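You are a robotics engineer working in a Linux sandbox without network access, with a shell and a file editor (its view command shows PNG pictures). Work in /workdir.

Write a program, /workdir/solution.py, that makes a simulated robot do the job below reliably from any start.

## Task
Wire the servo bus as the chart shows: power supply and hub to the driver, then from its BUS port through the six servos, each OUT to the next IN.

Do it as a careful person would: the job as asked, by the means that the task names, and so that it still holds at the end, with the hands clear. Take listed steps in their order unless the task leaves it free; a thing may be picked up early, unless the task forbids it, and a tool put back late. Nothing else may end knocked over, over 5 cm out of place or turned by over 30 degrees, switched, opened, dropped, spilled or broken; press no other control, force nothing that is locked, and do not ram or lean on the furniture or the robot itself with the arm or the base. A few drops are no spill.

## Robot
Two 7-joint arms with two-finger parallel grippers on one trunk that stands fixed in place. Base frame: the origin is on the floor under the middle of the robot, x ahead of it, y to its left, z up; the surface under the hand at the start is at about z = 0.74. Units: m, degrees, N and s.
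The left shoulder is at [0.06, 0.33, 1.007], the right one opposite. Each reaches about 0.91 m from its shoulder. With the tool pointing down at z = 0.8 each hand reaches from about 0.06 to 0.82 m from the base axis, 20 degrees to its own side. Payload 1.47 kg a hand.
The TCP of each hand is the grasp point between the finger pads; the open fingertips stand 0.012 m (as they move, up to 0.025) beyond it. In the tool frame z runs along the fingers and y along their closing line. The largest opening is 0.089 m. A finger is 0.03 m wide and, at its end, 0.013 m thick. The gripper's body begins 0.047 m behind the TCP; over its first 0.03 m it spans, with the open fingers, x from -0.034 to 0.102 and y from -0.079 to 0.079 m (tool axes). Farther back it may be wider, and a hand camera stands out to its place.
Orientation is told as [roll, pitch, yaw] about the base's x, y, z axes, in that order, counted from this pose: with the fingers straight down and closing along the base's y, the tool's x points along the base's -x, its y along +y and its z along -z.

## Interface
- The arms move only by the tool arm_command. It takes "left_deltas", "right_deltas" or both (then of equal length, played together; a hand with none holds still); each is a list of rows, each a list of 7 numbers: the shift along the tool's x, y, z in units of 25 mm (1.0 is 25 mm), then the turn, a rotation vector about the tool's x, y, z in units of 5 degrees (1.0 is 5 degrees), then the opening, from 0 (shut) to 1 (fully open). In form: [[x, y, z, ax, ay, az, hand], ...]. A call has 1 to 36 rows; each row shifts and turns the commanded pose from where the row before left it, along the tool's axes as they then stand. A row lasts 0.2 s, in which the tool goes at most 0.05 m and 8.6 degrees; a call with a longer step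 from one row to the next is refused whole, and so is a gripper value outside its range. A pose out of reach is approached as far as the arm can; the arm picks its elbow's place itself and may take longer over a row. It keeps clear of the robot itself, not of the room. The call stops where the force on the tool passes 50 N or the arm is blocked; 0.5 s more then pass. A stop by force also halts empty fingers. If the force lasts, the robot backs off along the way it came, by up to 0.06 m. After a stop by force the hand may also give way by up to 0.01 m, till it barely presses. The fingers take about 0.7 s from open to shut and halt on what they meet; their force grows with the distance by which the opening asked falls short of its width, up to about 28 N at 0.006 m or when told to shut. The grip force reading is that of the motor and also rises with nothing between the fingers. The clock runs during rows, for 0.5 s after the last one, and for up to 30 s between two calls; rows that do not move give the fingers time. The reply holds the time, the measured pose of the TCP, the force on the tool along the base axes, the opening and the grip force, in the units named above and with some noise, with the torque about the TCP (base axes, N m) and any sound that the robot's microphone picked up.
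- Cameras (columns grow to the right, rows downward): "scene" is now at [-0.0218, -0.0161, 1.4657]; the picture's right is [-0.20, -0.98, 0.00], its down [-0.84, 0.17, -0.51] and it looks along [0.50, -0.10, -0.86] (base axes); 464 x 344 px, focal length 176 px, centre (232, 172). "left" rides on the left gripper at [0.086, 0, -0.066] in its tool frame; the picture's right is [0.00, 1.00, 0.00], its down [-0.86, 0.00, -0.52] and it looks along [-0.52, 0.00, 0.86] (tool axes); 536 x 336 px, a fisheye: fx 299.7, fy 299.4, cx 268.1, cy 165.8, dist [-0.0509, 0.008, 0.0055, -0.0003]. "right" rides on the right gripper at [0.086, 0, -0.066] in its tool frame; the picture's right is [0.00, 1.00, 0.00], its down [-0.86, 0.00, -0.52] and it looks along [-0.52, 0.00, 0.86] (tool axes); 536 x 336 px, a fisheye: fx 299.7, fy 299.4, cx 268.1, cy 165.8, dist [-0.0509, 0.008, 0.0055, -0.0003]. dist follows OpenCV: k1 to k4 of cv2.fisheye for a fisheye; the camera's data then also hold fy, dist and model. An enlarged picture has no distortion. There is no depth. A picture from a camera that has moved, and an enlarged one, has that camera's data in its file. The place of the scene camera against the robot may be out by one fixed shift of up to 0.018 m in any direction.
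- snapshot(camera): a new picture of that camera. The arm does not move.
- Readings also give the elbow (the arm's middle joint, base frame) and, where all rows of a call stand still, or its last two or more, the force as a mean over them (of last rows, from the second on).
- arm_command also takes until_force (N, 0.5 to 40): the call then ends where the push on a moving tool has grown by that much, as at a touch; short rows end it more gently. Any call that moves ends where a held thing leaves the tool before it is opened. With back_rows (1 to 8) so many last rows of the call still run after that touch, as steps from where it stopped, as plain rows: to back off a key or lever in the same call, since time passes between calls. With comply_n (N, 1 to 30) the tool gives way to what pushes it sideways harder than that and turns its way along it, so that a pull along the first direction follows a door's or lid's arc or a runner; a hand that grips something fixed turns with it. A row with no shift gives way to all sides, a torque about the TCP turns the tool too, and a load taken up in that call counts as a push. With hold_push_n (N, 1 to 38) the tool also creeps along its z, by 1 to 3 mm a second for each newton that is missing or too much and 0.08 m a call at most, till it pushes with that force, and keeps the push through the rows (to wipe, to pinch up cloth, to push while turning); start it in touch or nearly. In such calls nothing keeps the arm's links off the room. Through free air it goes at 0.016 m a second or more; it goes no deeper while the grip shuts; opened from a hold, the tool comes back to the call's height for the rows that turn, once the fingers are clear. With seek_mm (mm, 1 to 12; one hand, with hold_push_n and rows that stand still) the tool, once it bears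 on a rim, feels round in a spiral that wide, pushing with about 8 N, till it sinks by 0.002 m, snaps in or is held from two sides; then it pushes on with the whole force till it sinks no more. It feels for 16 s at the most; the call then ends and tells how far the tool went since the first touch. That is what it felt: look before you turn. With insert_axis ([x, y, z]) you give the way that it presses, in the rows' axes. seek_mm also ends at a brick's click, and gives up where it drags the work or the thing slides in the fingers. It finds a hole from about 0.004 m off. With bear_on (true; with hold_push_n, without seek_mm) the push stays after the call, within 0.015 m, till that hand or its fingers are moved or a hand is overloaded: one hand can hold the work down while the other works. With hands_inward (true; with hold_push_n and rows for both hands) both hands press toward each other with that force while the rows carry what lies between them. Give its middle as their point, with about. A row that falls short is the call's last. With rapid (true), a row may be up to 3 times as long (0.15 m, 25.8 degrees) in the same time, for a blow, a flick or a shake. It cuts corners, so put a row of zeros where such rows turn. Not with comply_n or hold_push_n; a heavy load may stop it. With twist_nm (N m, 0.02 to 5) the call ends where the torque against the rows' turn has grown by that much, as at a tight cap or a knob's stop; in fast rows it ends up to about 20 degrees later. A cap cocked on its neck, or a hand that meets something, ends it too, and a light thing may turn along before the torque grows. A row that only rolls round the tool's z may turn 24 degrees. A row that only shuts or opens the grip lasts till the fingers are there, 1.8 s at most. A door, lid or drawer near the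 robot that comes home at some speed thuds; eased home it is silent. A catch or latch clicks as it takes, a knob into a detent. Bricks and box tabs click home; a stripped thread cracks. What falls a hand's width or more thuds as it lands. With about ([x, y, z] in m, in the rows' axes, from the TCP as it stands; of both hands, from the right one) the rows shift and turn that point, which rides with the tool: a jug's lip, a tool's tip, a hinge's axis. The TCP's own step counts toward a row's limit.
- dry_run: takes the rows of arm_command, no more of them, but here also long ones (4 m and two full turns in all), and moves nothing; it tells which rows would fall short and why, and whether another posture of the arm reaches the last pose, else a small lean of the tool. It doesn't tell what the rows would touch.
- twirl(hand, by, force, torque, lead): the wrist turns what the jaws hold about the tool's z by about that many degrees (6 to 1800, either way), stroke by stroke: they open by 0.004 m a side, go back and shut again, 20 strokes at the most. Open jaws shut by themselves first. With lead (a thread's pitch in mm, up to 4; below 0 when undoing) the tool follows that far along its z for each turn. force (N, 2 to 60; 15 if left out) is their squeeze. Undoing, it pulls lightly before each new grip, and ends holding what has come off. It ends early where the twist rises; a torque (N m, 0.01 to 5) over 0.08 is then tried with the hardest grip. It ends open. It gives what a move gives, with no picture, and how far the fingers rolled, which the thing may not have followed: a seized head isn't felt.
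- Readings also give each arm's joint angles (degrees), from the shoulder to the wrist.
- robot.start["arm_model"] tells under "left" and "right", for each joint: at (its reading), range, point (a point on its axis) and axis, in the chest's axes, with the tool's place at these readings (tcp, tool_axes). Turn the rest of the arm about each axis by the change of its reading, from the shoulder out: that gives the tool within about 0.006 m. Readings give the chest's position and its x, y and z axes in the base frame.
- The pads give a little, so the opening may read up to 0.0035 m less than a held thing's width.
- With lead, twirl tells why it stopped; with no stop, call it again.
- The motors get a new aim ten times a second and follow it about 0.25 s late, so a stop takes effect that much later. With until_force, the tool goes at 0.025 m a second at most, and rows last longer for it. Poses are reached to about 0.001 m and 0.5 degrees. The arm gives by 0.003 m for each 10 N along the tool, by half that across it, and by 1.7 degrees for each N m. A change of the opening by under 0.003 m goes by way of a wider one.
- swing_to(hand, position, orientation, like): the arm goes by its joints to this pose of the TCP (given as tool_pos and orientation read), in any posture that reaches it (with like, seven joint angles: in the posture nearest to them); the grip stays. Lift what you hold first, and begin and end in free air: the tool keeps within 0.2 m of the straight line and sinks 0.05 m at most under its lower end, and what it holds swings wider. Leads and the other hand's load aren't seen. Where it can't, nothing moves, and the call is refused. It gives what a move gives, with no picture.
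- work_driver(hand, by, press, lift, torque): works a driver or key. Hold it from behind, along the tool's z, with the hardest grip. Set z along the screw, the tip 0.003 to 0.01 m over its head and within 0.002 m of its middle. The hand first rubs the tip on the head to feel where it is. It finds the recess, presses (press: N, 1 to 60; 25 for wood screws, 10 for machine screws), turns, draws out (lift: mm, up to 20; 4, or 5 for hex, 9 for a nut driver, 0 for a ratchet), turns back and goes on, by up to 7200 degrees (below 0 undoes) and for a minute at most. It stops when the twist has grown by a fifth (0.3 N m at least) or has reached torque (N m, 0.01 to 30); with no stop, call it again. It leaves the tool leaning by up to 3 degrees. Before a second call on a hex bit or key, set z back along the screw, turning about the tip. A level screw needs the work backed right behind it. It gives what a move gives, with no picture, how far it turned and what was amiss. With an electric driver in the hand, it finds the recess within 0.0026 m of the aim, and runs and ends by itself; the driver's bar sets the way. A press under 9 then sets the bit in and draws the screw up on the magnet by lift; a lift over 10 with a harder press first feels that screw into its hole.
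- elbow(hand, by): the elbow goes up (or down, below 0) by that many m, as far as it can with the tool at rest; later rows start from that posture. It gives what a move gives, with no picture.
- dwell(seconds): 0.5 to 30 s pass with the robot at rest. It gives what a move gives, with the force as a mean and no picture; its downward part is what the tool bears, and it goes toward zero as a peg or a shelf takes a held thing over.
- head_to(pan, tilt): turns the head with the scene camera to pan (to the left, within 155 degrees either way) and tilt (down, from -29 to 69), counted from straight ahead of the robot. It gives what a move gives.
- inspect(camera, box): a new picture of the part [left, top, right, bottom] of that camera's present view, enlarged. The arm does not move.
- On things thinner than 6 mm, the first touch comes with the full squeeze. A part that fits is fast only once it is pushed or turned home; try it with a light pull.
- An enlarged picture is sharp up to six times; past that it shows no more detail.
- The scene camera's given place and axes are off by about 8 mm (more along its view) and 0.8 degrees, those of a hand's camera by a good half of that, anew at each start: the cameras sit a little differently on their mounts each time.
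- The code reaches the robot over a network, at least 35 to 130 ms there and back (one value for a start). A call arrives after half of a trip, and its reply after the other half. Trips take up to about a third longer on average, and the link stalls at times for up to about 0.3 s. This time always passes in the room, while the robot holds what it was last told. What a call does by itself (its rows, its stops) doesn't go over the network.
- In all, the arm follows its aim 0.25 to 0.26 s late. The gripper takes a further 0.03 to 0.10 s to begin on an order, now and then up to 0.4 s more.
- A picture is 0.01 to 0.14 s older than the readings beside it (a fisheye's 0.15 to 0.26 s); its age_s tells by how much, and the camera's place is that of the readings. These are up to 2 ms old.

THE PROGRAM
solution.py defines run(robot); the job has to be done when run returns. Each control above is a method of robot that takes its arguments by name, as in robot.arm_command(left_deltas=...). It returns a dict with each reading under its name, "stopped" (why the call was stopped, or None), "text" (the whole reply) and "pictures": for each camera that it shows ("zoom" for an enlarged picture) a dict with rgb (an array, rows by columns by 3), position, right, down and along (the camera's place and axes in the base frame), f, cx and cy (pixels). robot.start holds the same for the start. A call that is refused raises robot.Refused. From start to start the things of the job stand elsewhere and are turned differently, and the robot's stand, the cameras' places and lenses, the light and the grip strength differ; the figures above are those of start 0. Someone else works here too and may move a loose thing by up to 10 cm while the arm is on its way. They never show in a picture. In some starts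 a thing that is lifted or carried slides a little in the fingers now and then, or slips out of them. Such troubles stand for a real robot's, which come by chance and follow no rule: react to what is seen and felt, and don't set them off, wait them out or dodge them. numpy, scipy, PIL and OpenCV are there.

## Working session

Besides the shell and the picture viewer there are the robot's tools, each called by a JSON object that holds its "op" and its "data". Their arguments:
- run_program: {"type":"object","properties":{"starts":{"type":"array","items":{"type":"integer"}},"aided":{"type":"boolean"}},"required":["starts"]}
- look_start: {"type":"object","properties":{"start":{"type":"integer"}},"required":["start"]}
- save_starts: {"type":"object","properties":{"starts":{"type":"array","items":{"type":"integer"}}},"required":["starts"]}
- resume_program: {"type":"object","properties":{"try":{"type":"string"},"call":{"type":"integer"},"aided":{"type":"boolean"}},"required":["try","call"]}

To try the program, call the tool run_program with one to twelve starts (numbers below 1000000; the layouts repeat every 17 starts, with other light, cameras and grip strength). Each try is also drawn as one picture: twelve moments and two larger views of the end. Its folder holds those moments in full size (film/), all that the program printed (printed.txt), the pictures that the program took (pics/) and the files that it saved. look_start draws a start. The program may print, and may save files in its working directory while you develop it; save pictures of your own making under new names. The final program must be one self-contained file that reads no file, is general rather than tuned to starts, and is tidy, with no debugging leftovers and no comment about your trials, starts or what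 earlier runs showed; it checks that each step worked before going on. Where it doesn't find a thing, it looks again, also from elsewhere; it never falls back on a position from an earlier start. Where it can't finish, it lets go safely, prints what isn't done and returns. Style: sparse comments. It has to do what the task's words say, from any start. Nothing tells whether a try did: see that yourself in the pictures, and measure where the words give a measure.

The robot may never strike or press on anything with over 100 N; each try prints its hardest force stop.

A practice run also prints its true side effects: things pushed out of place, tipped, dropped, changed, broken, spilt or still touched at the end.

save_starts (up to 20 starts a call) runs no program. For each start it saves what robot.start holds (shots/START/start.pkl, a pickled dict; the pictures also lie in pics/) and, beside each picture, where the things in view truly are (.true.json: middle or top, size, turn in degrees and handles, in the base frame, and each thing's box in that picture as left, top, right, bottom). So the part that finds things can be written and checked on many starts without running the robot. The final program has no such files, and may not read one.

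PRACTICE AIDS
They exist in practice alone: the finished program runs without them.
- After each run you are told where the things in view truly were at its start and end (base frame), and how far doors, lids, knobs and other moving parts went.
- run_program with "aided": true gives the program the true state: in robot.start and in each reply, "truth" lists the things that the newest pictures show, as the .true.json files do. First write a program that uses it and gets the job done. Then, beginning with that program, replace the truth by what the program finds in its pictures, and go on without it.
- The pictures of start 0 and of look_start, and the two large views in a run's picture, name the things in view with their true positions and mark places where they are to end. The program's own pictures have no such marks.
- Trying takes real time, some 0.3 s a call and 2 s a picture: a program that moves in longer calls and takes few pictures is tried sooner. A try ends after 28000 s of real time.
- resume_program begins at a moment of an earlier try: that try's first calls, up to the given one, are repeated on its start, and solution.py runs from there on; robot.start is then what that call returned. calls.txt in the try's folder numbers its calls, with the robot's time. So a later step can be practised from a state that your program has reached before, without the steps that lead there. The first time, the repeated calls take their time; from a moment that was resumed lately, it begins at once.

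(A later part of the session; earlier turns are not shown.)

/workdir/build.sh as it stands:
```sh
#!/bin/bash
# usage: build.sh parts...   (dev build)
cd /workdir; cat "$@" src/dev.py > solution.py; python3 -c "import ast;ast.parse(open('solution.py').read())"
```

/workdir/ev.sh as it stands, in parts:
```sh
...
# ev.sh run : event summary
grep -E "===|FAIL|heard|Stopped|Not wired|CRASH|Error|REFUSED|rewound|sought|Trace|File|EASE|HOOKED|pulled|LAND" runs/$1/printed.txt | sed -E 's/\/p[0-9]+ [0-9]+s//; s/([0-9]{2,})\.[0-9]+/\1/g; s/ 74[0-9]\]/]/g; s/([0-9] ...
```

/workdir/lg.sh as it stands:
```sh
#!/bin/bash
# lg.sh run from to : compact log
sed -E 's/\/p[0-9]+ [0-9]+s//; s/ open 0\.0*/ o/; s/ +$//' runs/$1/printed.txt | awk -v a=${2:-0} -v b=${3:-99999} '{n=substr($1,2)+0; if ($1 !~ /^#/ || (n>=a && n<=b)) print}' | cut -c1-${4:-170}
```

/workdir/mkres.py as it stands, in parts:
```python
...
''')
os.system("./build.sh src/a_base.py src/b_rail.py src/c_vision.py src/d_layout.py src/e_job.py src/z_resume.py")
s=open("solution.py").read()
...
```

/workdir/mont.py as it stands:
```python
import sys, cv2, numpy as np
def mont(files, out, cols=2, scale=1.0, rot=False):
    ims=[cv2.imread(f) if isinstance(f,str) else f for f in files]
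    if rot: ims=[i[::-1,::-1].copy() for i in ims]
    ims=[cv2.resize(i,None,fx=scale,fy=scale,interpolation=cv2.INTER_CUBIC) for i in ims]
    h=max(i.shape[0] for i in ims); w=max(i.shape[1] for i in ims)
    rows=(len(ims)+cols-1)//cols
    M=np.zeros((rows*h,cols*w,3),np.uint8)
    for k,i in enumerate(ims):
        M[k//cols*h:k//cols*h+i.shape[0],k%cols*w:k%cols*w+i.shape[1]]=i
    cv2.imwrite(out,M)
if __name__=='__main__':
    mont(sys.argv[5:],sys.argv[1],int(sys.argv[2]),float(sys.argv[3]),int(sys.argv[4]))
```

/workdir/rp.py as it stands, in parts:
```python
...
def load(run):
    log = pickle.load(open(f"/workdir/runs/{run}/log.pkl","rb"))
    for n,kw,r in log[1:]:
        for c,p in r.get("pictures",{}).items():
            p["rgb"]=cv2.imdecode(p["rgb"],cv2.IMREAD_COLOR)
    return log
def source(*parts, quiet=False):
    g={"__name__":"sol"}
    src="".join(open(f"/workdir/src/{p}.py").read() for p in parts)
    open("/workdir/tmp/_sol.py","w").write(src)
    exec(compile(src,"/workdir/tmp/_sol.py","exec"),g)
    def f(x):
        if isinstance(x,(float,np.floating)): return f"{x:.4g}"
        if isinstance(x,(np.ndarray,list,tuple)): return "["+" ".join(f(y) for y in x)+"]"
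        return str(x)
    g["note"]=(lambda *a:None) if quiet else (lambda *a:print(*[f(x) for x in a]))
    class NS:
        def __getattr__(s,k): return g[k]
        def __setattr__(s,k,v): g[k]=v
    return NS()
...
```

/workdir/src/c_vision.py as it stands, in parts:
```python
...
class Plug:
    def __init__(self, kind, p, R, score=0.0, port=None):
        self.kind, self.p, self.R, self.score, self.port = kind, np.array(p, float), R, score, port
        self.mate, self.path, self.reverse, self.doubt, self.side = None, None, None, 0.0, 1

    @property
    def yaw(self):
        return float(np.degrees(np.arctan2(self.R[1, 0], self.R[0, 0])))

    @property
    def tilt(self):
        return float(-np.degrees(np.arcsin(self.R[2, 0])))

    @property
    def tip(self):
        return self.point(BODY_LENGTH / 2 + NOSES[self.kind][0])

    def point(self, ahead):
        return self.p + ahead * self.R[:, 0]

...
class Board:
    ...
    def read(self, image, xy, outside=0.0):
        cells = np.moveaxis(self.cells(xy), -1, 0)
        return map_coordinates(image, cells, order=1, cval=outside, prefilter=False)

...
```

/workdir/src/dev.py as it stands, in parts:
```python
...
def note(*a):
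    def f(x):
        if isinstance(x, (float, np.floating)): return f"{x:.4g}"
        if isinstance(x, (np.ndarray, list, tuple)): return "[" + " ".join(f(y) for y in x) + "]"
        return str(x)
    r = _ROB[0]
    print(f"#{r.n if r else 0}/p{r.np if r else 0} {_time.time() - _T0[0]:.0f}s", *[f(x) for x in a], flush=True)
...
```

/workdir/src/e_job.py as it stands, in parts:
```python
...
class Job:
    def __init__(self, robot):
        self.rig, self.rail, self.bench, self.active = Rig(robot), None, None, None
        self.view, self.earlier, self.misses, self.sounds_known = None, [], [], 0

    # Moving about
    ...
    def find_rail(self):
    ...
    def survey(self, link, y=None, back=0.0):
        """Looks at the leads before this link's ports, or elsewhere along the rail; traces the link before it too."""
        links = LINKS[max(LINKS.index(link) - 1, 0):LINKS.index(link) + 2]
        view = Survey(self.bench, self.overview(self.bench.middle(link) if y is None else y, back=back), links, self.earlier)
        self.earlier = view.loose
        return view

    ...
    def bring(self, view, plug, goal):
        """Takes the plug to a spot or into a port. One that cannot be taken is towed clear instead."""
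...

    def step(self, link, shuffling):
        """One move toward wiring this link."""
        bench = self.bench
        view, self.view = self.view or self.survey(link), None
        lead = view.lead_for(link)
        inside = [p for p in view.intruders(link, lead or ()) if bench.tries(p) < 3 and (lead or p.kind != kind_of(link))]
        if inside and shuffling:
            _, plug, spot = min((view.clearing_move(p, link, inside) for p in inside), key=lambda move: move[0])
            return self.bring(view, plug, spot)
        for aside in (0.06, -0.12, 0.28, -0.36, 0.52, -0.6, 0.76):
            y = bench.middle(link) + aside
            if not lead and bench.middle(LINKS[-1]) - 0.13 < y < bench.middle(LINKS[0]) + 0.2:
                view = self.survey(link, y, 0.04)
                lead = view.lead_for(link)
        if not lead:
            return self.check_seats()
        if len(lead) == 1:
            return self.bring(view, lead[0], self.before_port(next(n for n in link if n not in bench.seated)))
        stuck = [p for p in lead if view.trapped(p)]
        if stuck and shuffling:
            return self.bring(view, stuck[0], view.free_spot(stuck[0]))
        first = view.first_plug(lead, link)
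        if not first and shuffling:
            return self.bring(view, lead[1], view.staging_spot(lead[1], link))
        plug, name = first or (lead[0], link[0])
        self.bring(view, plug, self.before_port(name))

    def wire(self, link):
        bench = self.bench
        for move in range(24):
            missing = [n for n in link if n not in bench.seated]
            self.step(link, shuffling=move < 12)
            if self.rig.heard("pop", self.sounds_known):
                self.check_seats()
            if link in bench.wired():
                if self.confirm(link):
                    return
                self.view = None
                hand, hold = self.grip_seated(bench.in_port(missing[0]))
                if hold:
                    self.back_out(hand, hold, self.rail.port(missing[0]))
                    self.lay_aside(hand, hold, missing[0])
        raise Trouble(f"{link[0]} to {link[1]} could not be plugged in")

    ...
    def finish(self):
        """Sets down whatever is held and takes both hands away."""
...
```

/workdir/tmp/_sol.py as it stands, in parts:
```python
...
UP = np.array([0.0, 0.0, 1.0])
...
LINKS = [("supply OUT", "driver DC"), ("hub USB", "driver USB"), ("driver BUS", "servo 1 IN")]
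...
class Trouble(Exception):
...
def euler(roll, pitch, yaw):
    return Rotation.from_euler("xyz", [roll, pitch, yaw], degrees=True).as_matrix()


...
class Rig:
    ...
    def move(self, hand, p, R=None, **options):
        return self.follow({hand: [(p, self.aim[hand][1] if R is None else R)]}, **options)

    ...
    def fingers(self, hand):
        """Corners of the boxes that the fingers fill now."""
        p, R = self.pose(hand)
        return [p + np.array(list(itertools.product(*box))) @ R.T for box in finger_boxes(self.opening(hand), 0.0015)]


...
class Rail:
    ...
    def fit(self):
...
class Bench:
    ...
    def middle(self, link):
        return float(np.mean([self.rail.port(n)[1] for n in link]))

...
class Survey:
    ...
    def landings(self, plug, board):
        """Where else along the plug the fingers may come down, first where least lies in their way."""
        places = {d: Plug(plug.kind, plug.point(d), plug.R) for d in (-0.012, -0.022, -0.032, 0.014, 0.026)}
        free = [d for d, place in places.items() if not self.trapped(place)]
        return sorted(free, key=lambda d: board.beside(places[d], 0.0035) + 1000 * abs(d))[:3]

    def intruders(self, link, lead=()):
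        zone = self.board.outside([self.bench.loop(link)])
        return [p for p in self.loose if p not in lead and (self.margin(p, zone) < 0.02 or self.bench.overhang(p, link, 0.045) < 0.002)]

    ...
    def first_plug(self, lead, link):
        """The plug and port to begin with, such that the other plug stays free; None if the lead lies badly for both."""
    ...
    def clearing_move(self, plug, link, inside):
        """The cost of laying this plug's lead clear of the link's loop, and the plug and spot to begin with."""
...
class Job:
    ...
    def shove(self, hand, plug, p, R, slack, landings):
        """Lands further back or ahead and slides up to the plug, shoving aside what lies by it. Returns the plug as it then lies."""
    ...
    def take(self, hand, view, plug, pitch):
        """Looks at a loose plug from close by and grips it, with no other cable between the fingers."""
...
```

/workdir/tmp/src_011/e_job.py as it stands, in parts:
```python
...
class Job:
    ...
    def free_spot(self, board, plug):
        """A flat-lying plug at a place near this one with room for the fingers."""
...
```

View /workdir/tmp/m.jpg

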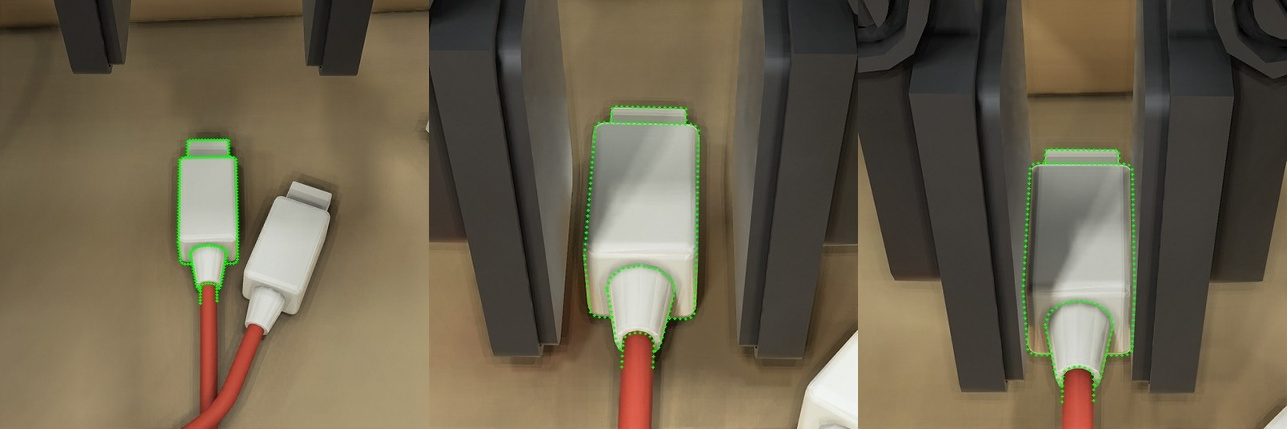

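```bash
cd /workdir && python3 - <<'E'
def sub(f,a,b):
    s=open(f).read(); assert s.count(a)==1,(f,a,s.count(a)); open(f,'w').write(s.replace(a,b))
sub('src/c_vision.py','''    def point(self, ahead):
''','''    @property
    def crossed(self):
        """Whether the cable lies over itself."""
        return bool(self.mate) and np.linalg.norm(self.path[:, None] - self.path, axis=2)[np.triu_indices(len(self.path), 12)].min() < 0.003

    def point(self, ahead):
''')
sub('src/e_job.py','''        if inside and shuffling:
            _, plug, spot = min((view.clearing_move(p, link, inside) for p in inside), key=lambda move: move[0])
            return self.bring(view, plug, spot)
''','''        if inside and shuffling:
            return self.clear(view, link, inside)
''')
sub('src/e_job.py','''    def step(self, link, shuffling):
''','''    def clear(self, view, link, inside):
        """Moves a plug out of the link's way. Looks for its mate first, so as not to cross their cable."""
        _, plug, spot = min((view.clearing_move(p, link, inside) for p in inside), key=lambda move: move[0])
        if not plug.mate:
            closer = self.survey(link, plug.p[1])
            same = [p for p in closer.loose if p.kind == plug.kind and p.mate and np.linalg.norm(p.p - plug.p) < 0.008]
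            note("=== second look", plug.p * 1000, len(same))  #dbg
            if same:
                view, (_, plug, spot) = closer, closer.clearing_move(same[0], link, same + closer.intruders(link))
        self.bring(view, plug, spot)

    def uncross(self, view, lead):
        """Takes one plug over to its own side; they take turns, as only the upper one comes free."""
        self.uncrossings += 1
        plug = lead[self.uncrossings % 2]
        note("=== uncross", self.uncrossings)  #dbg
        self.bring(view, plug, view.free_spot(plug))

    def step(self, link, shuffling):
''')
sub('src/e_job.py','''        first = view.first_plug(lead, link)
''','''        if lead[0].crossed and self.uncrossings < 5:
            return self.uncross(view, lead)
        first = view.first_plug(lead, link)
''')
sub('src/e_job.py','''        self.view, self.earlier, self.misses, self.sounds_known = None, [], [], 0
''','''        self.view, self.earlier, self.misses, self.sounds_known, self.uncrossings = None, [], [], 0, 0
''')
sub('src/e_job.py','''    def wire(self, link):
        bench = self.bench
''','''    def wire(self, link):
        bench, self.uncrossings = self.bench, 0
''')
E
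cat > src/z_cross.py <<'E'

def run(robot):
    job = Job(robot); job.find_rail(); rail, bench = job.rail, job.bench
    rng = np.random.default_rng(int(abs(rail.origin[0] * 1e7)) % 100000)
    link = LINKS[-1]; at = np.r_[rail.origin[0] - 0.1, bench.middle(link), 0]
    def look():
        nonlocal at
        for dy in (0, 0.08, -0.08):
            view = job.survey(link, max(at[1] + dy, bench.middle(link) - 0.1))
            leads = [(p, p.mate) for p in view.loose if p.kind == "servo" and p.mate and p.side > 0]
            if leads:
                lead = min(leads, key=lambda l: np.linalg.norm((l[0].p + l[1].p)[:2] / 2 - at[:2])); at = (lead[0].p + lead[1].p) / 2
                return view, lead
        raise Trouble("lost")
    def put(view, plug, xy, yaw=0):
        job.bring(view, plug, Plug("servo", np.r_[xy, plug.p[2]], euler(0, 0, yaw)))
    try:
        for cycle in range(3):
            view, lead = look()
            k = int(rng.integers(2)); a, b = lead[k], lead[1 - k]
            note("=== INJECT cross", cycle)
            put(view, a, np.r_[min(b.p[0], rail.origin[0] - 0.08) - rng.uniform(0, 0.02), b.p[1] - a.side * 0.035])
            view, lead = look(); note("=== state crossed", lead[0].crossed, np.linalg.norm(lead[0].p - lead[1].p) * 1000)
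            if lead[0].crossed:
                b = lead[1 - k]
                note("=== INJECT drag")
                x = rail.origin[0] - rng.uniform(0.075, 0.1)
                y = bench.middle(link) - (0.09 if at[1] > bench.middle(link) - 0.05 else 0.0)
                put(view, b, np.r_[x, y]); at = np.r_[x, y, 0]
            job.uncrossings = int(rng.integers(2))
            for n in range(7):
                view, lead = look(); note("=== state crossed", lead[0].crossed, np.linalg.norm(lead[0].p - lead[1].p) * 1000)
                if not lead[0].crossed: break
                job.uncross(view, lead)
            note("=== RESULT", n, lead[0].crossed)
    finally:
        job.finish()
E
sed -i 's/^_CAP = .*/_CAP = 450/' src/dev.py; ./build.sh src/{a_base,b_rail,c_vision,d_layout,e_job,z_cross}.py
```

```text
(no output)
```

{"op": "run_program", "data": {"starts": [0,2,5,7,12,16]}}

```text
start 0: the program ran to its end; ended at 426 s after 217 calls; force stops 1, the hardest at 50 N; side effects: none; picture: runs/025_start0/film.png
truly, at the start (base frame, m): power lead middle [0.383, 0.282, 0.743]; power plug middle [0.474, 0.279, 0.746], turned -107.0 degrees; power plug middle [0.46, 0.233, 0.746], turned -107.0 degrees; usb lead middle [0.406, 0.162, 0.743]; usb plug middle [0.494, 0.185, 0.746], turned -91.0 degrees; usb plug middle [0.494, 0.137, 0.746], turned -91.0 degrees; servo lead middle [0.368, 0.125, 0.744]; servo plug middle [0.434, 0.157, 0.746], turned -83.0 degrees; servo plug middle [0.438, 0.108, 0.746], turned -83.0 degrees; servo lead middle [0.43, -0.034, 0.743]; servo plug middle [0.487, -0.025, 0.746], turned -80.0 degrees; servo plug middle [0.496, -0.072, 0.746], turned -80.0 degrees; servo lead middle [0.334, -0.085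, 0.743]; servo plug middle [0.393, -0.042, 0.746], turned -73.0 degrees; servo plug middle [0.407, -0.088, 0.746], turned -73.0 degrees; servo lead middle [0.279, -0.169, 0.743]
truly, at the end (base frame, m): power lead middle [0.383, 0.282, 0.743]; power plug middle [0.474, 0.279, 0.746], turned -107.0 degrees; power plug middle [0.46, 0.233, 0.746], turned -107.0 degrees; usb lead middle [0.406, 0.162, 0.743]; usb plug middle [0.494, 0.185, 0.746], turned -91.0 degrees; usb plug middle [0.494, 0.137, 0.746], turned -91.0 degrees; servo lead middle [0.368, 0.125, 0.744]; servo plug middle [0.434, 0.157, 0.746], turned -83.0 degrees; servo plug middle [0.438, 0.108, 0.746], turned -83.0 degrees; servo lead middle [0.43, -0.034, 0.743]; servo plug middle [0.487, -0.025, 0.746], turned -80.0 degrees; servo plug middle [0.496, -0.072, 0.746], turned -80.0 degrees; servo lead middle [0.334, -0.085, 0.743]; servo plug middle [0.393, -0.042, 0.746], turned -73.0 degrees; servo plug middle [0.407, -0.088, 0.746], turned -73.0 degrees; servo lead middle [0.279, -0.169, 0.743]

start 2: the program ran to its end; ended at 372 s after 188 calls; force stops 0; side effects: none; picture: runs/025_start2/film.png
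truly, at the start (base frame, m): power lead middle [0.308, 0.293, 0.743]; power plug middle [0.397, 0.313, 0.746], turned -93.0 degrees; power plug middle [0.395, 0.265, 0.746], turned -93.0 degrees; usb lead middle [0.33, 0.114, 0.743]; usb plug middle [0.389, 0.183, 0.746], turned -56.0 degrees; usb plug middle [0.416, 0.144, 0.746], turned -56.0 degrees; servo lead middle [0.422, 0.148, 0.743]; servo plug middle [0.487, 0.18, 0.746], turned -83.0 degrees; servo plug middle [0.494, 0.133, 0.746], turned -82.0 degrees; servo lead middle [0.352, -0.012, 0.743]; servo plug middle [0.422, 0.005, 0.746], turned -96.0 degrees; servo plug middle [0.417, -0.043, 0.746], turned -96.0 degrees; servo lead middle [0.382, -0.177, 0.743]; servo plug middle [0.432, -0.124, 0.746], turned -63.0 degrees; servo plug middle [0.454, -0.167, 0.746], turned -63.0 degrees; servo lead middle [0.31, -0.237, 0.743]
truly, at the end (base frame, m): power lead middle [0.308, 0.293, 0.743]; power plug middle [0.397, 0.313, 0.746], turned -93.0 degrees; power plug middle [0.395, 0.265, 0.746], turned -93.0 degrees; usb lead middle [0.33, 0.114, 0.743]; usb plug middle [0.389, 0.183, 0.746], turned -56.0 degrees; usb plug middle [0.416, 0.144, 0.746], turned -56.0 degrees; servo lead middle [0.422, 0.148, 0.743]; servo plug middle [0.487, 0.18, 0.746], turned -83.0 degrees; servo plug middle [0.494, 0.133, 0.746], turned -82.0 degrees; servo lead middle [0.352, -0.012, 0.743]; servo plug middle [0.422, 0.005, 0.746], turned -96.0 degrees; servo plug middle [0.417, -0.043, 0.746], turned -96.0 degrees; servo lead middle [0.382, -0.177, 0.743]; servo plug middle [0.432, -0.124, 0.746], turned -63.0 degrees; servo plug middle [0.454, -0.167, 0.746], turned -63.0 degrees; servo lead middle [0.31,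 -0.237, 0.743]

start 5: the program ran to its end; ended at 621 s after 312 calls; force stops 0; side effects: none; picture: runs/025_start5/film.png
truly, at the start (base frame, m): power lead middle [0.484, 0.28, 0.743]; power plug middle [0.572, 0.303, 0.746], turned -91.0 degrees; power plug middle [0.572, 0.255, 0.746], turned -91.0 degrees; usb lead middle [0.488, 0.186, 0.743]; usb plug middle [0.573, 0.218, 0.746], turned -85.0 degrees; usb plug middle [0.577, 0.17, 0.746], turned -85.0 degrees; servo lead middle [0.496, 0.087, 0.743]; servo plug middle [0.554, 0.131, 0.746], turned -72.0 degrees; servo plug middle [0.569, 0.085, 0.746], turned -72.0 degrees; servo lead middle [0.566, 0.085, 0.743]; servo plug middle [0.63, 0.12, 0.746], turned -80.0 degrees; servo plug middle [0.638, 0.073, 0.746], turned -80.0 degrees; servo lead middle [0.579, -0.148, 0.743]; servo plug middle [0.641, -0.11, 0.746], turned -78.0 degrees; servo plug middle [0.651, -0.157, 0.746], turned -78.0 degrees; servo lead middle [0.436, -0.133, 0.743]
truly, at the end (base frame, m): power lead middle [0.484, 0.28, 0.743]; power plug middle [0.572, 0.303, 0.746], turned -91.0 degrees; power plug middle [0.572, 0.255, 0.746], turned -91.0 degrees; usb lead middle [0.488, 0.186, 0.743]; usb plug middle [0.573, 0.218, 0.746], turned -85.0 degrees; usb plug middle [0.577, 0.17, 0.746], turned -85.0 degrees; servo lead middle [0.496, 0.087, 0.743]; servo plug middle [0.554, 0.131, 0.746], turned -72.0 degrees; servo plug middle [0.569, 0.085, 0.746], turned -72.0 degrees; servo lead middle [0.566, 0.085, 0.743]; servo plug middle [0.63, 0.12, 0.746], turned -80.0 degrees; servo plug middle [0.638, 0.073, 0.746], turned -80.0 degrees; servo lead middle [0.579, -0.148, 0.743]; servo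 plug middle [0.641, -0.11, 0.746], turned -78.0 degrees; servo plug middle [0.651, -0.157, 0.746], turned -78.0 degrees; servo lead middle [0.436, -0.133, 0.743]

start 7: the program ran to its end; ended at 438 s after 227 calls; force stops 0; side effects: none; picture: runs/025_start7/film.png
truly, at the start (base frame, m): power lead middle [0.449, 0.305, 0.743]; power plug middle [0.524, 0.355, 0.746], turned -71.0 degrees; power plug middle [0.54, 0.31, 0.746], turned -71.0 degrees; usb lead middle [0.348, 0.186, 0.742]; usb plug middle [0.436, 0.168, 0.746], turned -118.0 degrees; usb plug middle [0.417, 0.124, 0.746], turned -117.0 degrees; servo lead middle [0.432, 0.127, 0.743]; servo plug middle [0.496, 0.163, 0.746], turned -79.0 degrees; servo plug middle [0.504, 0.115, 0.746], turned -80.0 degrees; servo lead middle [0.348, -0.036, 0.743]; servo plug middle [0.415, -0.008, 0.746], turned -86.0 degrees; servo plug middle [0.418, -0.056, 0.746], turned -86.0 degrees; servo lead middle [0.455, -0.083, 0.743]; servo plug middle [0.53, -0.068, 0.746], turned -108.0 degrees; servo plug middle [0.515, -0.114, 0.746], turned -108.0 degrees; servo lead middle [0.306, -0.193, 0.743]
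truly, at the end (base frame, m): power lead middle [0.449, 0.305, 0.743]; power plug middle [0.524, 0.355, 0.746], turned -71.0 degrees; power plug middle [0.54, 0.31, 0.746], turned -71.0 degrees; usb lead middle [0.348, 0.186, 0.742]; usb plug middle [0.436, 0.168, 0.746], turned -118.0 degrees; usb plug middle [0.417, 0.124, 0.746], turned -117.0 degrees; servo lead middle [0.432, 0.127, 0.743]; servo plug middle [0.496, 0.163, 0.746], turned -79.0 degrees; servo plug middle [0.504, 0.115, 0.746], turned -80.0 degrees; servo lead middle [0.348, -0.036, 0.743]; servo plug middle [0.415, -0.008, 0.746], turned -86.0 degrees; servo plug middle [0.418, -0.056, 0.746], turned -86.0 degrees; servo lead middle [0.455, -0.083, 0.743]; servo plug middle [0.53, -0.068, 0.746], turned -108.0 degrees; servo plug middle [0.515, -0.114, 0.746], turned -108.0 degrees; servo lead middle [0.306, -0.193, 0.743]

start 12: the program ran to its end; ended at 550 s after 260 calls; force stops 0; side effects: none; picture: runs/025_start12/film.png
truly, at the start (base frame, m): power lead middle [0.34, 0.183, 0.743]; power plug middle [0.429, 0.203, 0.746], turned -93.0 degrees; power plug middle [0.427, 0.155, 0.746], turned -93.0 degrees; usb lead middle [0.337, 0.072, 0.743]; usb plug middle [0.42, 0.107, 0.746], turned -83.0 degrees; usb plug middle [0.428, 0.058, 0.746], turned -83.0 degrees; servo lead middle [0.452, 0.069, 0.743]; servo plug middle [0.497, 0.126, 0.746], turned -57.0 degrees; servo plug middle [0.523, 0.086, 0.746], turned -57.0 degrees; servo lead middle [0.347, -0.034, 0.743]; servo plug middle [0.406, 0.009, 0.746], turned -72.0 degrees; servo plug middle [0.42, -0.037, 0.746], turned -72.0 degrees; servo lead middle [0.447, -0.126, 0.743]; servo plug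 middle [0.514, -0.097, 0.746], turned -86.0 degrees; servo plug middle [0.518, -0.145, 0.746], turned -86.0 degrees; servo lead middle [0.37, -0.268, 0.743]
truly, at the end (base frame, m): power lead middle [0.34, 0.183, 0.743]; power plug middle [0.429, 0.203, 0.746], turned -93.0 degrees; power plug middle [0.427, 0.155, 0.746], turned -93.0 degrees; usb lead middle [0.337, 0.072, 0.743]; usb plug middle [0.42, 0.107, 0.746], turned -83.0 degrees; usb plug middle [0.428, 0.058, 0.746], turned -83.0 degrees; servo lead middle [0.452, 0.069, 0.743]; servo plug middle [0.497, 0.126, 0.746], turned -57.0 degrees; servo plug middle [0.523, 0.086, 0.746], turned -57.0 degrees; servo lead middle [0.347, -0.034, 0.743]; servo plug middle [0.406, 0.009, 0.746], turned -72.0 degrees; servo plug middle [0.42, -0.037, 0.746], turned -72.0 degrees; servo lead middle [0.447, -0.126, 0.743]; servo plug middle [0.514, -0.097, 0.746], turned -86.0 degrees; servo plug middle [0.518, -0.145, 0.746], turned -86.0 degrees; servo lead middle [0.356, -0.228, 0.744]

start 16: the program ran to its end; ended at 552 s after 274 calls; force stops 0; side effects: none; picture: runs/025_start16/film.png
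truly, at the start (base frame, m): power lead middle [0.529, 0.306, 0.743]; power plug middle [0.612, 0.343, 0.746], turned -81.0 degrees; power plug middle [0.619, 0.295, 0.746], turned -81.0 degrees; usb lead middle [0.609, 0.257, 0.742]; usb plug middle [0.703, 0.256, 0.746], turned -114.0 degrees; usb plug middle [0.684, 0.213, 0.746], turned -114.0 degrees; servo lead middle [0.633, 0.154, 0.743]; servo plug middle [0.706, 0.147, 0.746], turned -114.0 degrees; servo plug middle [0.686, 0.103, 0.746], turned -114.0 degrees; servo lead middle [0.622, -0.017, 0.743]; servo plug middle [0.67, 0.035, 0.746], turned -59.0 degrees; servo plug middle [0.695, -0.006, 0.746], turned -59.0 degrees; servo lead middle [0.525, -0.048, 0.743]; servo plug middle [0.598, -0.053, 0.746], turned -113.0 degrees; servo plug middle [0.579, -0.097, 0.746], turned -113.0 degrees; servo lead middle [0.608, -0.143, 0.743]
truly, at the end (base frame, m): power lead middle [0.529, 0.306, 0.743]; power plug middle [0.612, 0.343, 0.746], turned -81.0 degrees; power plug middle [0.619, 0.295, 0.746], turned -81.0 degrees; usb lead middle [0.609, 0.257, 0.742]; usb plug middle [0.703, 0.256, 0.746], turned -114.0 degrees; usb plug middle [0.684, 0.213, 0.746], turned -114.0 degrees; servo lead middle [0.633, 0.154, 0.743]; servo plug middle [0.706, 0.147, 0.746], turned -114.0 degrees; servo plug middle [0.686, 0.103, 0.746], turned -114.0 degrees; servo lead middle [0.622, -0.017, 0.743]; servo plug middle [0.67, 0.035, 0.746], turned -59.0 degrees; servo plug middle [0.695, -0.006, 0.746], turned -59.0 degrees; servo lead middle [0.525, -0.048, 0.743]; servo plug middle [0.598, -0.053, 0.746], turned -113.0 degrees; servo plug middle [0.579, -0.097, 0.746], turned -113.0 degrees; servo lead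 middle [0.608, -0.143, 0.743]
```

```bash
cd /workdir; for s in 0 2 5 7 12 16; do echo "--- $s"; grep -E "===|FAIL|LAND|shoved|CRASH|Trouble|Error|EASE|HOOK" runs/025_start$s/printed.txt | sed -E 's/\/p[0-9]+ [0-9]+s//; s/([0-9]{2,})\.[0-9]+/\1/g; s/ 74[0-9]\]/]/g; s/=== //; s/ trapped False//; s/ tries 0//; s/^#[0-9]+ (state|plug|LAND|shoved|FAIL)/ \1/' | awk '/^#/{printf "\n"} {printf "%s;",$0}'; echo; done; grep -n -E "50 N|passe|[0-9]{2}\.?[0-9]* ?\] o" runs/025_start0/printed.txt | head -5; python3 st.py 025 | cut -c1-300
```

```text
--- 0

#53 INJECT cross 0; plug [431 -415] -16 -> [403 -497]; state crossed True 22;
#66 INJECT drag; plug [405 -476] 44 -> [432 -381]; LAND 0.026; shoved 0.6589 0.8361; state crossed True 40;
#93 uncross 1; plug [430 -382] 0 -> [427 -459]; LAND -0.012; LAND 0.014; shoved 1.72 0.8606; shoved -0.3912 0.8584; state crossed True 37;
#116 uncross 2; plug [407 -492] -50 -> [403 -404]; LAND 0.014; shoved 1.149 0.8415; state crossed False 53;
#133 RESULT 2 False;
#136 INJECT cross 1; plug [401 -404] 2 -> [414 -491]; state crossed True 24;
#149 INJECT drag; plug [411 -466] 48 -> [441 -381]; LAND 0.014; LAND 0.026; shoved -2.124 0.8408; shoved -1.527 0.8323; shoved -0.9059 0.8228; state crossed True 38;
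#182 uncross 2; plug [417 -414] -58 -> [355 -303]; state crossed False 56;
#195 RESULT 1 False;
#198 INJECT cross 2; plug [498 -323] -10 -> [442 -410]; state crossed False 65; state crossed False 66;
#215 RESULT 0 False;
--- 2

#51 INJECT cross 0; plug [347 -443] 14 -> [321 -361]; state crossed True 22;
#64 INJECT drag; plug [321 -382] -46 -> [445 -520]; LAND 0.026; shoved -0.02423 0.8442; state crossed True 45;
#84 uncross 2; plug [443 -521] 0 -> [367 -430]; state crossed False 49;
#97 RESULT 1 False;
#100 INJECT cross 1; plug [470 -331] 36 -> [427 -405]; state crossed False 34; state crossed False 35;
#116 RESULT 0 False;
#119 INJECT cross 2; plug [464 -392] 50 -> [420 -369]; LAND 0.014; shoved -6.018 0.7971; shoved -3.781 0.786; shoved -0.8638 0.8276; state crossed True 28;
#146 INJECT drag; plug [433 -395] 6 -> [439 -520]; LAND 0.014; LAND 0.026; shoved 1.7 0.8476; shoved -0.008329 0.8434; state crossed True 44;
#169 uncross 1; plug [415 -483] 50 -> [415 -574]; state crossed False 40;
#186 RESULT 1 False;
--- 5

#51 INJECT cross 0; plug [556 -359] 8 -> [556 -441]; state crossed True 23;
#64 INJECT drag; plug [555 -416] 48 -> [591 -470]; LAND 0.026; shoved -1.566 0.8044; shoved 0.08515 0.7632; state crossed True 26;
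#93 uncross 2; plug [574 -483] -36 -> [565 -404]; LAND 0.026; shoved -5.478 0.8535; shoved -1.316 0.8441; state crossed False 38;
#114 RESULT 1 False;
#117 INJECT cross 1; plug [574 -441] 12 -> [548 -369]; state crossed True 21;
#130 INJECT drag; plug [550 -389] -42 -> [594 -470]; LAND 0.026; shoved -0.1941 0.8493; state crossed True 42;
#149 uncross 2; plug [593 -470] 0 -> [589 -380]; state crossed True 26;
#162 uncross 3; plug [579 -382] 30 -> [577 -458]; LAND 0.026; shoved -8.096 0.8405; shoved -4.417 0.817; shoved -3.311 0.8194; FAIL take; state crossed True 34;
#179 uncross 4; plug [567 -431] -40 -> [565 -341]; LAND 0.014; shoved 0.03592 0.8493; state crossed True 23;
#198 uncross 5; plug [553 -328] 36 -> [553 -396]; LAND 0.026; shoved -10 0.8438; shoved -6.139 0.8422; shoved -4.68 0.818; FAIL take; state crossed True 32;
#215 uncross 6; plug [539 -377] -38 -> [541 -284]; LAND 0.014; shoved 0.9577 0.8585; state crossed True 34;
#234 uncross 7; plug [526 -266] 44 -> [529 -355]; LAND 0.014; shoved 1.213 0.7982; state crossed False 56;
#253 RESULT 6 False;
#256 INJECT cross 2; plug [526 -355] -10 -> [520 -263]; state crossed True 27;
#269 INJECT drag; plug [529 -297] -22 -> [588 -470]; LAND 0.014; shoved 0.6025 0.848; state crossed True 40;
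#289 uncross 1; plug [562 -438] 58 -> [565 -524]; LAND 0.014; shoved 0.832 0.787; state crossed False 52;
#310 RESULT 1 False;
--- 7

#51 INJECT cross 0; plug [510 -334] -4 -> [474 -417]; state crossed True 28;
#64 INJECT drag; plug [494 -386] 22 -> [481 -521]; LAND 0.014; shoved 0.59 0.8139; state crossed True 36;
#83 uncross 2; plug [452 -548] -46 -> [489 -455]; state crossed False 67;
#98 RESULT 1 False;
#101 INJECT cross 1; plug [489 -457] 6 -> [484 -559]; state crossed True 31;
#114 INJECT drag; plug [490 -528] 42 -> [473 -431]; LAND 0.014; shoved -0.09632 0.824; state crossed True 38;
#141 uncross 1; plug [471 -431] 0 -> [465 -509]; state crossed True 35;
#154 uncross 2; plug [439 -537] -48 -> [489 -463]; LAND 0.014; shoved 0.9101 0.8548; state crossed False 47;
#173 RESULT 2 False;
#176 INJECT cross 2; plug [475 -510] -8 -> [482 -428]; state crossed True 26;
#189 INJECT drag; plug [471 -466] -18 -> [497 -521]; LAND 0.026; shoved -0.3288 0.8672; state crossed True 49;
#208 uncross 1; plug [477 -476] 64 -> [477 -575]; state crossed False 50;
#225 RESULT 1 False;
--- 12

#51 INJECT cross 0; plug [410 -428] 36 -> [367 -354]; state crossed True 20;
#64 INJECT drag; plug [369 -371] -40 -> [490 -521]; LAND 0.026; LAND -0.032; shoved 4.707 0.4512; shoved -5.697 0.4555; shoved -11 0.4777; FAIL take; state crossed True 22;
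#83 uncross 2; plug [386 -399] -44 -> [369 -335]; LAND 0.026; shoved -1.1 0.8251; state crossed True 22;
#102 uncross 3; plug [350 -318] 38 -> [369 -382]; LAND -0.032; shoved -1.531 0.5548; shoved 2.539 0.558; shoved 0.4657 0.5229; FAIL take; state crossed True 20;
#121 uncross 4; plug [387 -317] 0 -> [369 -201]; LAND 0.026; shoved -13 0.5728; shoved -10 0.6659; shoved -6.052 0.8442; FAIL take; state crossed True 26;
#138 uncross 5; plug [333 -301] 74 -> [369 -375]; LAND -0.032; shoved 4.459 0.6223; shoved 4.597 0.6178; shoved 8.337 0.6293; FAIL take; state crossed True 31;
#159 uncross 6; plug [365 -275] 34 -> [381 -157]; LAND 0.026; shoved 1.334 0.8003; state crossed False 47;
#178 RESULT 5 False;
#181 INJECT cross 1; plug [447 -200] -42 -> [409 -276]; state crossed False 28; state crossed False 28;
#197 RESULT 0 False;
#200 INJECT cross 2; plug [398 -286] -30 -> [416 -235]; LAND -0.012; shoved 1.305 0.8485; state crossed True 16;
#219 INJECT drag; plug [342 -228] -44 -> [473 -521]; LAND 0.026; LAND -0.032; shoved -3.234 0.5037; shoved -3.123 0.5112; shoved -6.781 0.4832; FAIL take; state crossed True 21;
#241 uncross 2; plug [366 -251] -36 -> [393 -195]; LAND 0.026; shoved -12 0.5418; shoved -10 0.7421; shoved -8.977 0.8455; FAIL take; state crossed False 48;
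#258 RESULT 1 False;
--- 16

#53 INJECT cross 0; plug [623 -393] 16 -> [623 -474]; state crossed True 21;
#66 INJECT drag; plug [624 -451] 44 -> [627 -380]; LAND 0.026; shoved -1.46 0.8135; state crossed True 36;
#93 uncross 2; plug [606 -411] -54 -> [603 -338]; state crossed False 44;
#109 RESULT 1 False;
#112 INJECT cross 1; plug [615 -381] 6 -> [584 -304]; state crossed True 20;
#125 INJECT drag; plug [585 -324] -38 -> [638 -470]; LAND 0.026; FAIL take; state crossed True 24;
#137 uncross 1; plug [580 -300] 6 -> [555 -380]; LAND 0.026; LAND 0.014; LAND -0.032; shoved 1.503 0.5676; shoved -2.121 0.5352; shoved 1.573 0.5326; FAIL take; state crossed True 19;
#158 uncross 2; plug [610 -317] -22 -> [579 -198]; LAND 0.026; shoved -16 0.6831; shoved -12 0.7537; shoved -7.312 0.7988; FAIL take; state crossed True 24;
#175 uncross 3; plug [561 -282] 50 -> [555 -350]; LAND -0.032; shoved 10 0.5496; shoved 10 0.5822; shoved 10 0.5847; FAIL take; state crossed True 27;
#196 uncross 4; plug [608 -260] 20 -> [531 -166]; LAND 0.014; shoved 0.7339 0.8024; FAIL take; state crossed True 37;
#212 uncross 5; plug [576 -245] 80 -> [579 -308]; LAND -0.012; shoved 5.15 0.7881; shoved 3.679 0.8; shoved 5.117 0.7844; FAIL take; state crossed True 36;
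#233 uncross 6; plug [614 -246] 22 -> [519 -188]; state crossed False 17;
#248 RESULT 6 False;
#251 INJECT cross 2; plug [657 -236] -46 -> [634 -285]; LAND -0.022; shoved 4.124 0.8156; shoved 3.609 0.8183; shoved 2.325 0.8251; FAIL take; state crossed False 30; state crossed False 31;
#272 RESULT 0 False;
1:#1/p0 2s left at [0.3618 0.3987 1.098] [0 0 10.1] off [1.8 -1.3 -2.1] F [0.14 0.04 -0.05] open 0.0888 
2:#1/p0 2s right at [0.3606 -0.3973 1.098] [0.2 -0.1 -9.6] off [0.6 2.7 -2] F [-0.61 -0.64 -0.03] open 0.0886 
3:#4/p1 5s left at [0.3863 0.1509 1.005] [0 16 -0.2] off [0.3 1.5 -1.9] F [0.29 -0.38 0.03] open 0.0888 
5:#7/p2 9s left at [0.4099 0.1364 0.845] [0 -20 0] off [0.5 -0.3 4.2] F [-0.02 -0.28 -0.09] open 0.0888 
10:#10/p3 14s left at [0.4338 0.0942 0.7988] [-0.1 -34.8 25.1] off [-0.8 1.1 -0.2] F [0.22 -0.24 -0.24] open 0.0888 
025_start0  | 
025_start12  | 
025_start16  | 
025_start2  | 
025_start5  | 
025_start7  | 
```

```bash
cd /workdir && python3 - <<'E'
import pickle
log=pickle.load(open("runs/025_start0/log.pkl","rb")); k=0
for n,kw,r in log[1:]:
    if "refused" in r: continue
    k+=1
    if r.get("stopped") and "as much as was asked" not in r["stopped"]: print(k,n,{a:b for a,b in kw.items() if "deltas" not in a},r["text"][:1500])
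E
grep -n -i "stopped" runs/025_start0/printed.txt | grep -v "as much as" | cut -c1-260
```

```text
100 arm_command {'until_force': 3.5} time: 171.2
left_tool_pos: [0.3598, 0.4007, 1.0991]
left_orientation: [0.1, 0.0, 9.8]
left_ft_force: [-0.8, 0.2, -0.1]
left_ft_torque: [-0.01, -0.01, -0.01]
left_opening: 0.0146
left_grasp_force: 0.0
left_joint angles: [94.9, 8.7, -116.7, 99.2, -172.2, -84.8, -13.0]
left_elbow: [0.1053, 0.3045, 1.2997]
right_tool_pos: [0.4133, -0.3818, 0.7755]
right_orientation: [0.0, 0.0, -0.8]
right_ft_force: [-0.2, 0.7, 0.1]
right_ft_torque: [0.01, -0.02, -0.03]
right_opening: 0.0177
right_grasp_force: 0.0
right_joint angles: [86.5, -20.3, -100.2, 149.9, -39.3, 32.6, -158.9]
right_elbow: [0.1032, -0.446, 1.2783]
right joints allow a turn about the tool's z of: [360.0, -30.0]
chest position: [-0.0001, -0.0001, 1.0071]
chest axes: [[1.0, 0.0, 0.0], [0.0, 1.0, 0.0], [0.0, 0.0, 1.0]]
head pan, tilt: [-11.3, 59.4]
stops so far: 1, the hardest at 50 N
stopped in row 3 (right hand): the force on the tool passed its limit at 50 N (the readings are from after the stop); the commanded pose is now the measured one
125:#100/p23 265s right at [0.4133 -0.3818 0.7755] [0 0 -0.8] off [0.3 0.2 7.2] F [-0.2 0.7 0.1] open 0.0177 stopped in row 3 (right hand): the force on the tool passed its limit at 50 N (the readings are from after the stop); the commanded pose is now the mea
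```

```bash
cd /workdir && ./lg.sh 025_start0 93 106 230 | grep -v " pair "; ls runs/025_start0/d0{09,10}*; python3 - <<'E'
import cv2,glob
from mont import mont
fs=sorted(glob.glob("runs/025_start0/d009[3-9]*fit.jpg")+glob.glob("runs/025_start0/d010*fit.jpg"))[:2]
for s,a,b in ((12,64,160),(16,125,232)):
    fs+=[f for f in sorted(glob.glob(f"runs/025_start{s}/d*fit.jpg")) if a<=int(f.split("/d")[-1][:4])<=b][:11]
ims=[]
for f in fs:
    im=cv2.resize(cv2.imread(f),(260,260)); cv2.putText(im,f.split("start")[1][:8],(4,252),0,0.55,(0,255,255),2); ims.append(im)
mont(ims,"tmp/m.jpg",6)
E
```

```text
#93 === state crossed True 40
#93 === uncross 1
#93 === plug [430.8 -382.3 746.3] 0 -> [427.8 -459.3 746.3] trapped False tries 0
#95 right at [0.4233 -0.3818 0.8421] [0 0.1 0.1] off [-0.5 0.5 1.8] F [0.36 0.08 -0.36] o254
#96 close [431.4 -382.1 746.3] 0 0.9462 fit [0.6717 -0.2226 -1.684] [-0.3796 -1.066 -1.083] 0.9528 covered 0 beside 40.71
#97 right at [0.4249 -0.3822 0.8342] [0 0 -0.9] off [-0.1 0 1.9] F [-0.2 0 0.6] o177
#98 right at [0.4249 -0.3815 0.7735] [0 0 -0.9] off [-0.1 0.7 5.2] F [-0.2 1.1 0.5] o177 stopped in row 13 (right hand): the force on the tool changed by as much as was asked; the commanded pose now lies on the row's line, as far 
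#98 LAND -0.012
#99 right at [0.4135 -0.382 0.7828] [0 0 -0.9] off [0.5 0 -0.7] F [-0.9 0.6 1] o177
#100 right at [0.4133 -0.3818 0.7755] [0 0 -0.8] off [0.3 0.2 7.2] F [-0.2 0.7 0.1] o177 stopped in row 3 (right hand): the force on the tool passed its limit at 50 N (the readings are from after the stop); the commanded pose is n
#100 LAND 0.014
#101 right at [0.4397 -0.3823 0.7856] [0 0.1 -0.9] off [0.7 0.2 0.1] F [0 0.5 -0.9] o177
#102 right at [0.4396 -0.3825 0.7681] [0.1 0 -0.9] off [0.6 -0 -0.2] F [-0.28 -0.33 0.92] o177
#103 right at [0.4263 -0.3825 0.7682] [0.1 0 -0.9] off [1.3 -0.3 -0.1] F [0.27 -0.2 1.38] o177
#104 shoved 1.72 0.8606
#105 right at [0.4272 -0.3828 0.768] [0 0 -0.9] off [0.4 -0.5 -0.2] F [-0.61 0 0.96] o177
#106 shoved -0.3912 0.8584

runs/025_start0/d0093_board.jpg
runs/025_start0/d0096_fit.jpg
runs/025_start0/d0104_fit.jpg
runs/025_start0/d0106_fit.jpg
runs/025_start0/d0109_fit.jpg
```

View /workdir/tmp/m.jpg

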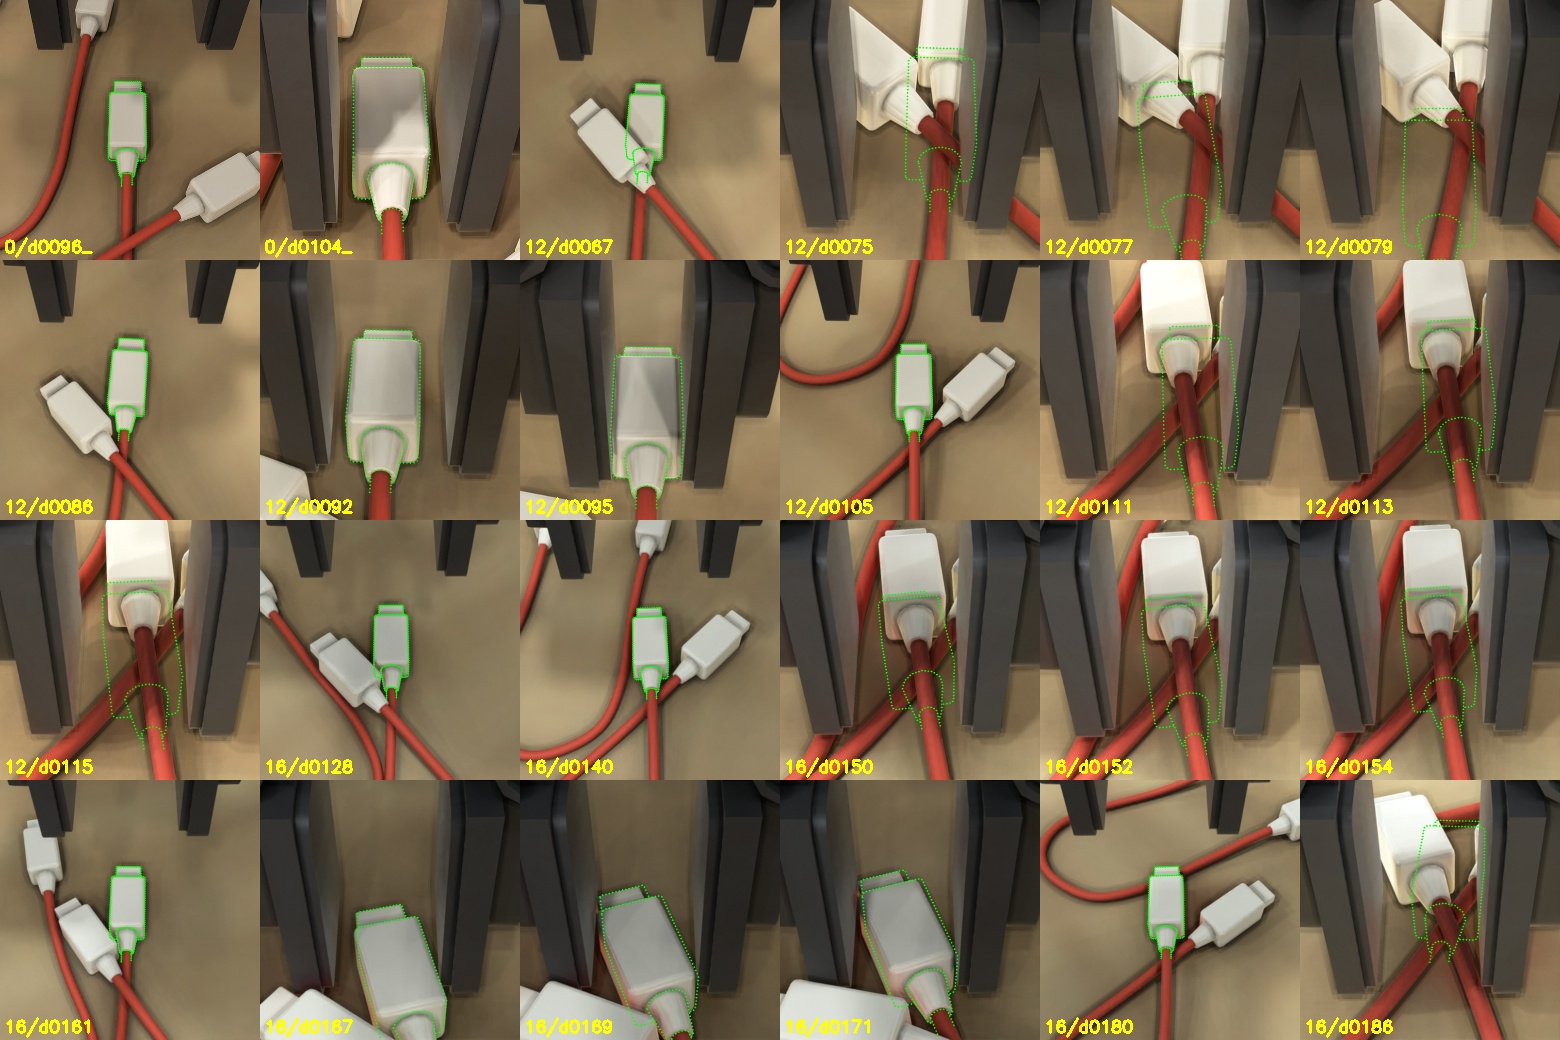

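```bash
cd /workdir && cat > sub.py <<'E'
def sub(f,a,b):
    f='/workdir/src/'+f+'.py'; s=open(f).read(); assert s.count(a)==1,(f,a,s.count(a)); open(f,'w').write(s.replace(a,b))
E
python3 - <<'E'
from sub import sub
sub('e_job','''        rig = self.rig
        rig.move(hand, p, R, step=0.005, until_force=3.5)
        off =''','''        rig, above = self.rig, p + 0.014 * UP
        if rig.aim[hand][0][2] < above[2] + 0.01 or rig.move(hand, above, R, step=0.005, settle=0, until_force=3.5):
            rig.move(hand, p, R, step=0.002, until_force=3.5)
        off =''')
sub('e_job','''    def shove(self, hand, plug, p, R, slack, landings):
        """Lands further back or ahead and slides up to the plug, shoving aside what lies by it. Returns the plug as it then lies."""
        rig, ahead = self.rig, euler(0, 0, plug.yaw)[:, 0]
        for q in (p + offset * ahead for offset in landings):
            if''','''    def shove(self, hand, plug, p, R, slack, landings, short):
        """Lands further back or ahead and slides up to the plug, or to `short` ahead of it, shoving aside what lies by it.
        Returns the plug as it then lies."""
        rig, ahead = self.rig, euler(0, 0, plug.yaw)[:, 0]
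        for offset in landings:
            q = p + offset * ahead
            if''')
sub('e_job','''            return None
        for _ in range(3):
            if not rig.move(hand, np.r_[p[:2], rig.aim''','''            return None
        p = p + np.clip(offset, 0, short) * ahead
        for _ in range(3):
            if not rig.move(hand, np.r_[p[:2], rig.aim''')
sub('e_job','''            if np.linalg.norm(moved) < 0.0015:
                return plug
''','''            if seen.score < 0.68 or np.linalg.norm(moved) > 0.008:
                break
            if np.linalg.norm(moved) < (0.008 if short else 0.0015):
                return plug
''')
sub('e_job','''    def take(self, hand, view, plug, pitch):
        """Looks at a loose plug from close by and grips it, with no other cable between the fingers."""
''','''    def take(self, hand, view, plug, pitch, tangled):
        """Looks at a loose plug from close by and grips it, with no other cable between the fingers.
        A tangled one may be gripped by its front end."""
''')
sub('e_job','''view.landings(plug, board))
''','''view.landings(plug, board, tangled), 0.018 * tangled)
''')
sub('e_job','''self.take(hand, view, plug, pitch)
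''','''self.take(hand, view, plug, pitch, plug.crossed and not goal.port)
''')
sub('d_layout','''    def landings(self, plug, board):
''','''    def landings(self, plug, board, tangled):
''')
sub('d_layout','''        places = {d: Plug(plug.kind, plug.point(d), plug.R) for d in (-0.012, -0.022, -0.032, 0.014, 0.026)}
''','''        offsets = (0.010, 0.018, 0.026, 0.036) if tangled else (-0.012, -0.022, -0.032, 0.014, 0.026)
        places = {d: Plug(plug.kind, plug.point(d), plug.R) for d in offsets}
''')
sub('e_job','self.uncrossings < 5','self.uncrossings < 6')
E
./build.sh src/{a_base,b_rail,c_vision,d_layout,e_job,z_cross}.py
cat > cr.sh <<'E'
for d in runs/$1_*; do echo "--- $d"; grep -E "===|FAIL|LAND|shoved|CRASH|Trouble|Error|EASE|HOOK|heard|passed" $d/printed.txt | sed -E 's/\/p[0-9]+ [0-9]+s//; s/([0-9]{2,})\.[0-9]+/\1/g; s/(\.[0-9]{3})[0-9]+/\1/g; s/ 74[0-9]\]/]/g; s/=== //; s/ trapped False//; s/ tries 0//; s/state crossed/X/; s/^#[0-9]+ (X|plug|LAND|shoved|FAIL|RESULT)/ \1/; s/ plug .*//' | awk '/^#[0-9]+ INJECT cross/{printf "\n"} /./{printf "%s;",$0}'; echo; done
E
chmod +x cr.sh
```

```text
(no output)
```

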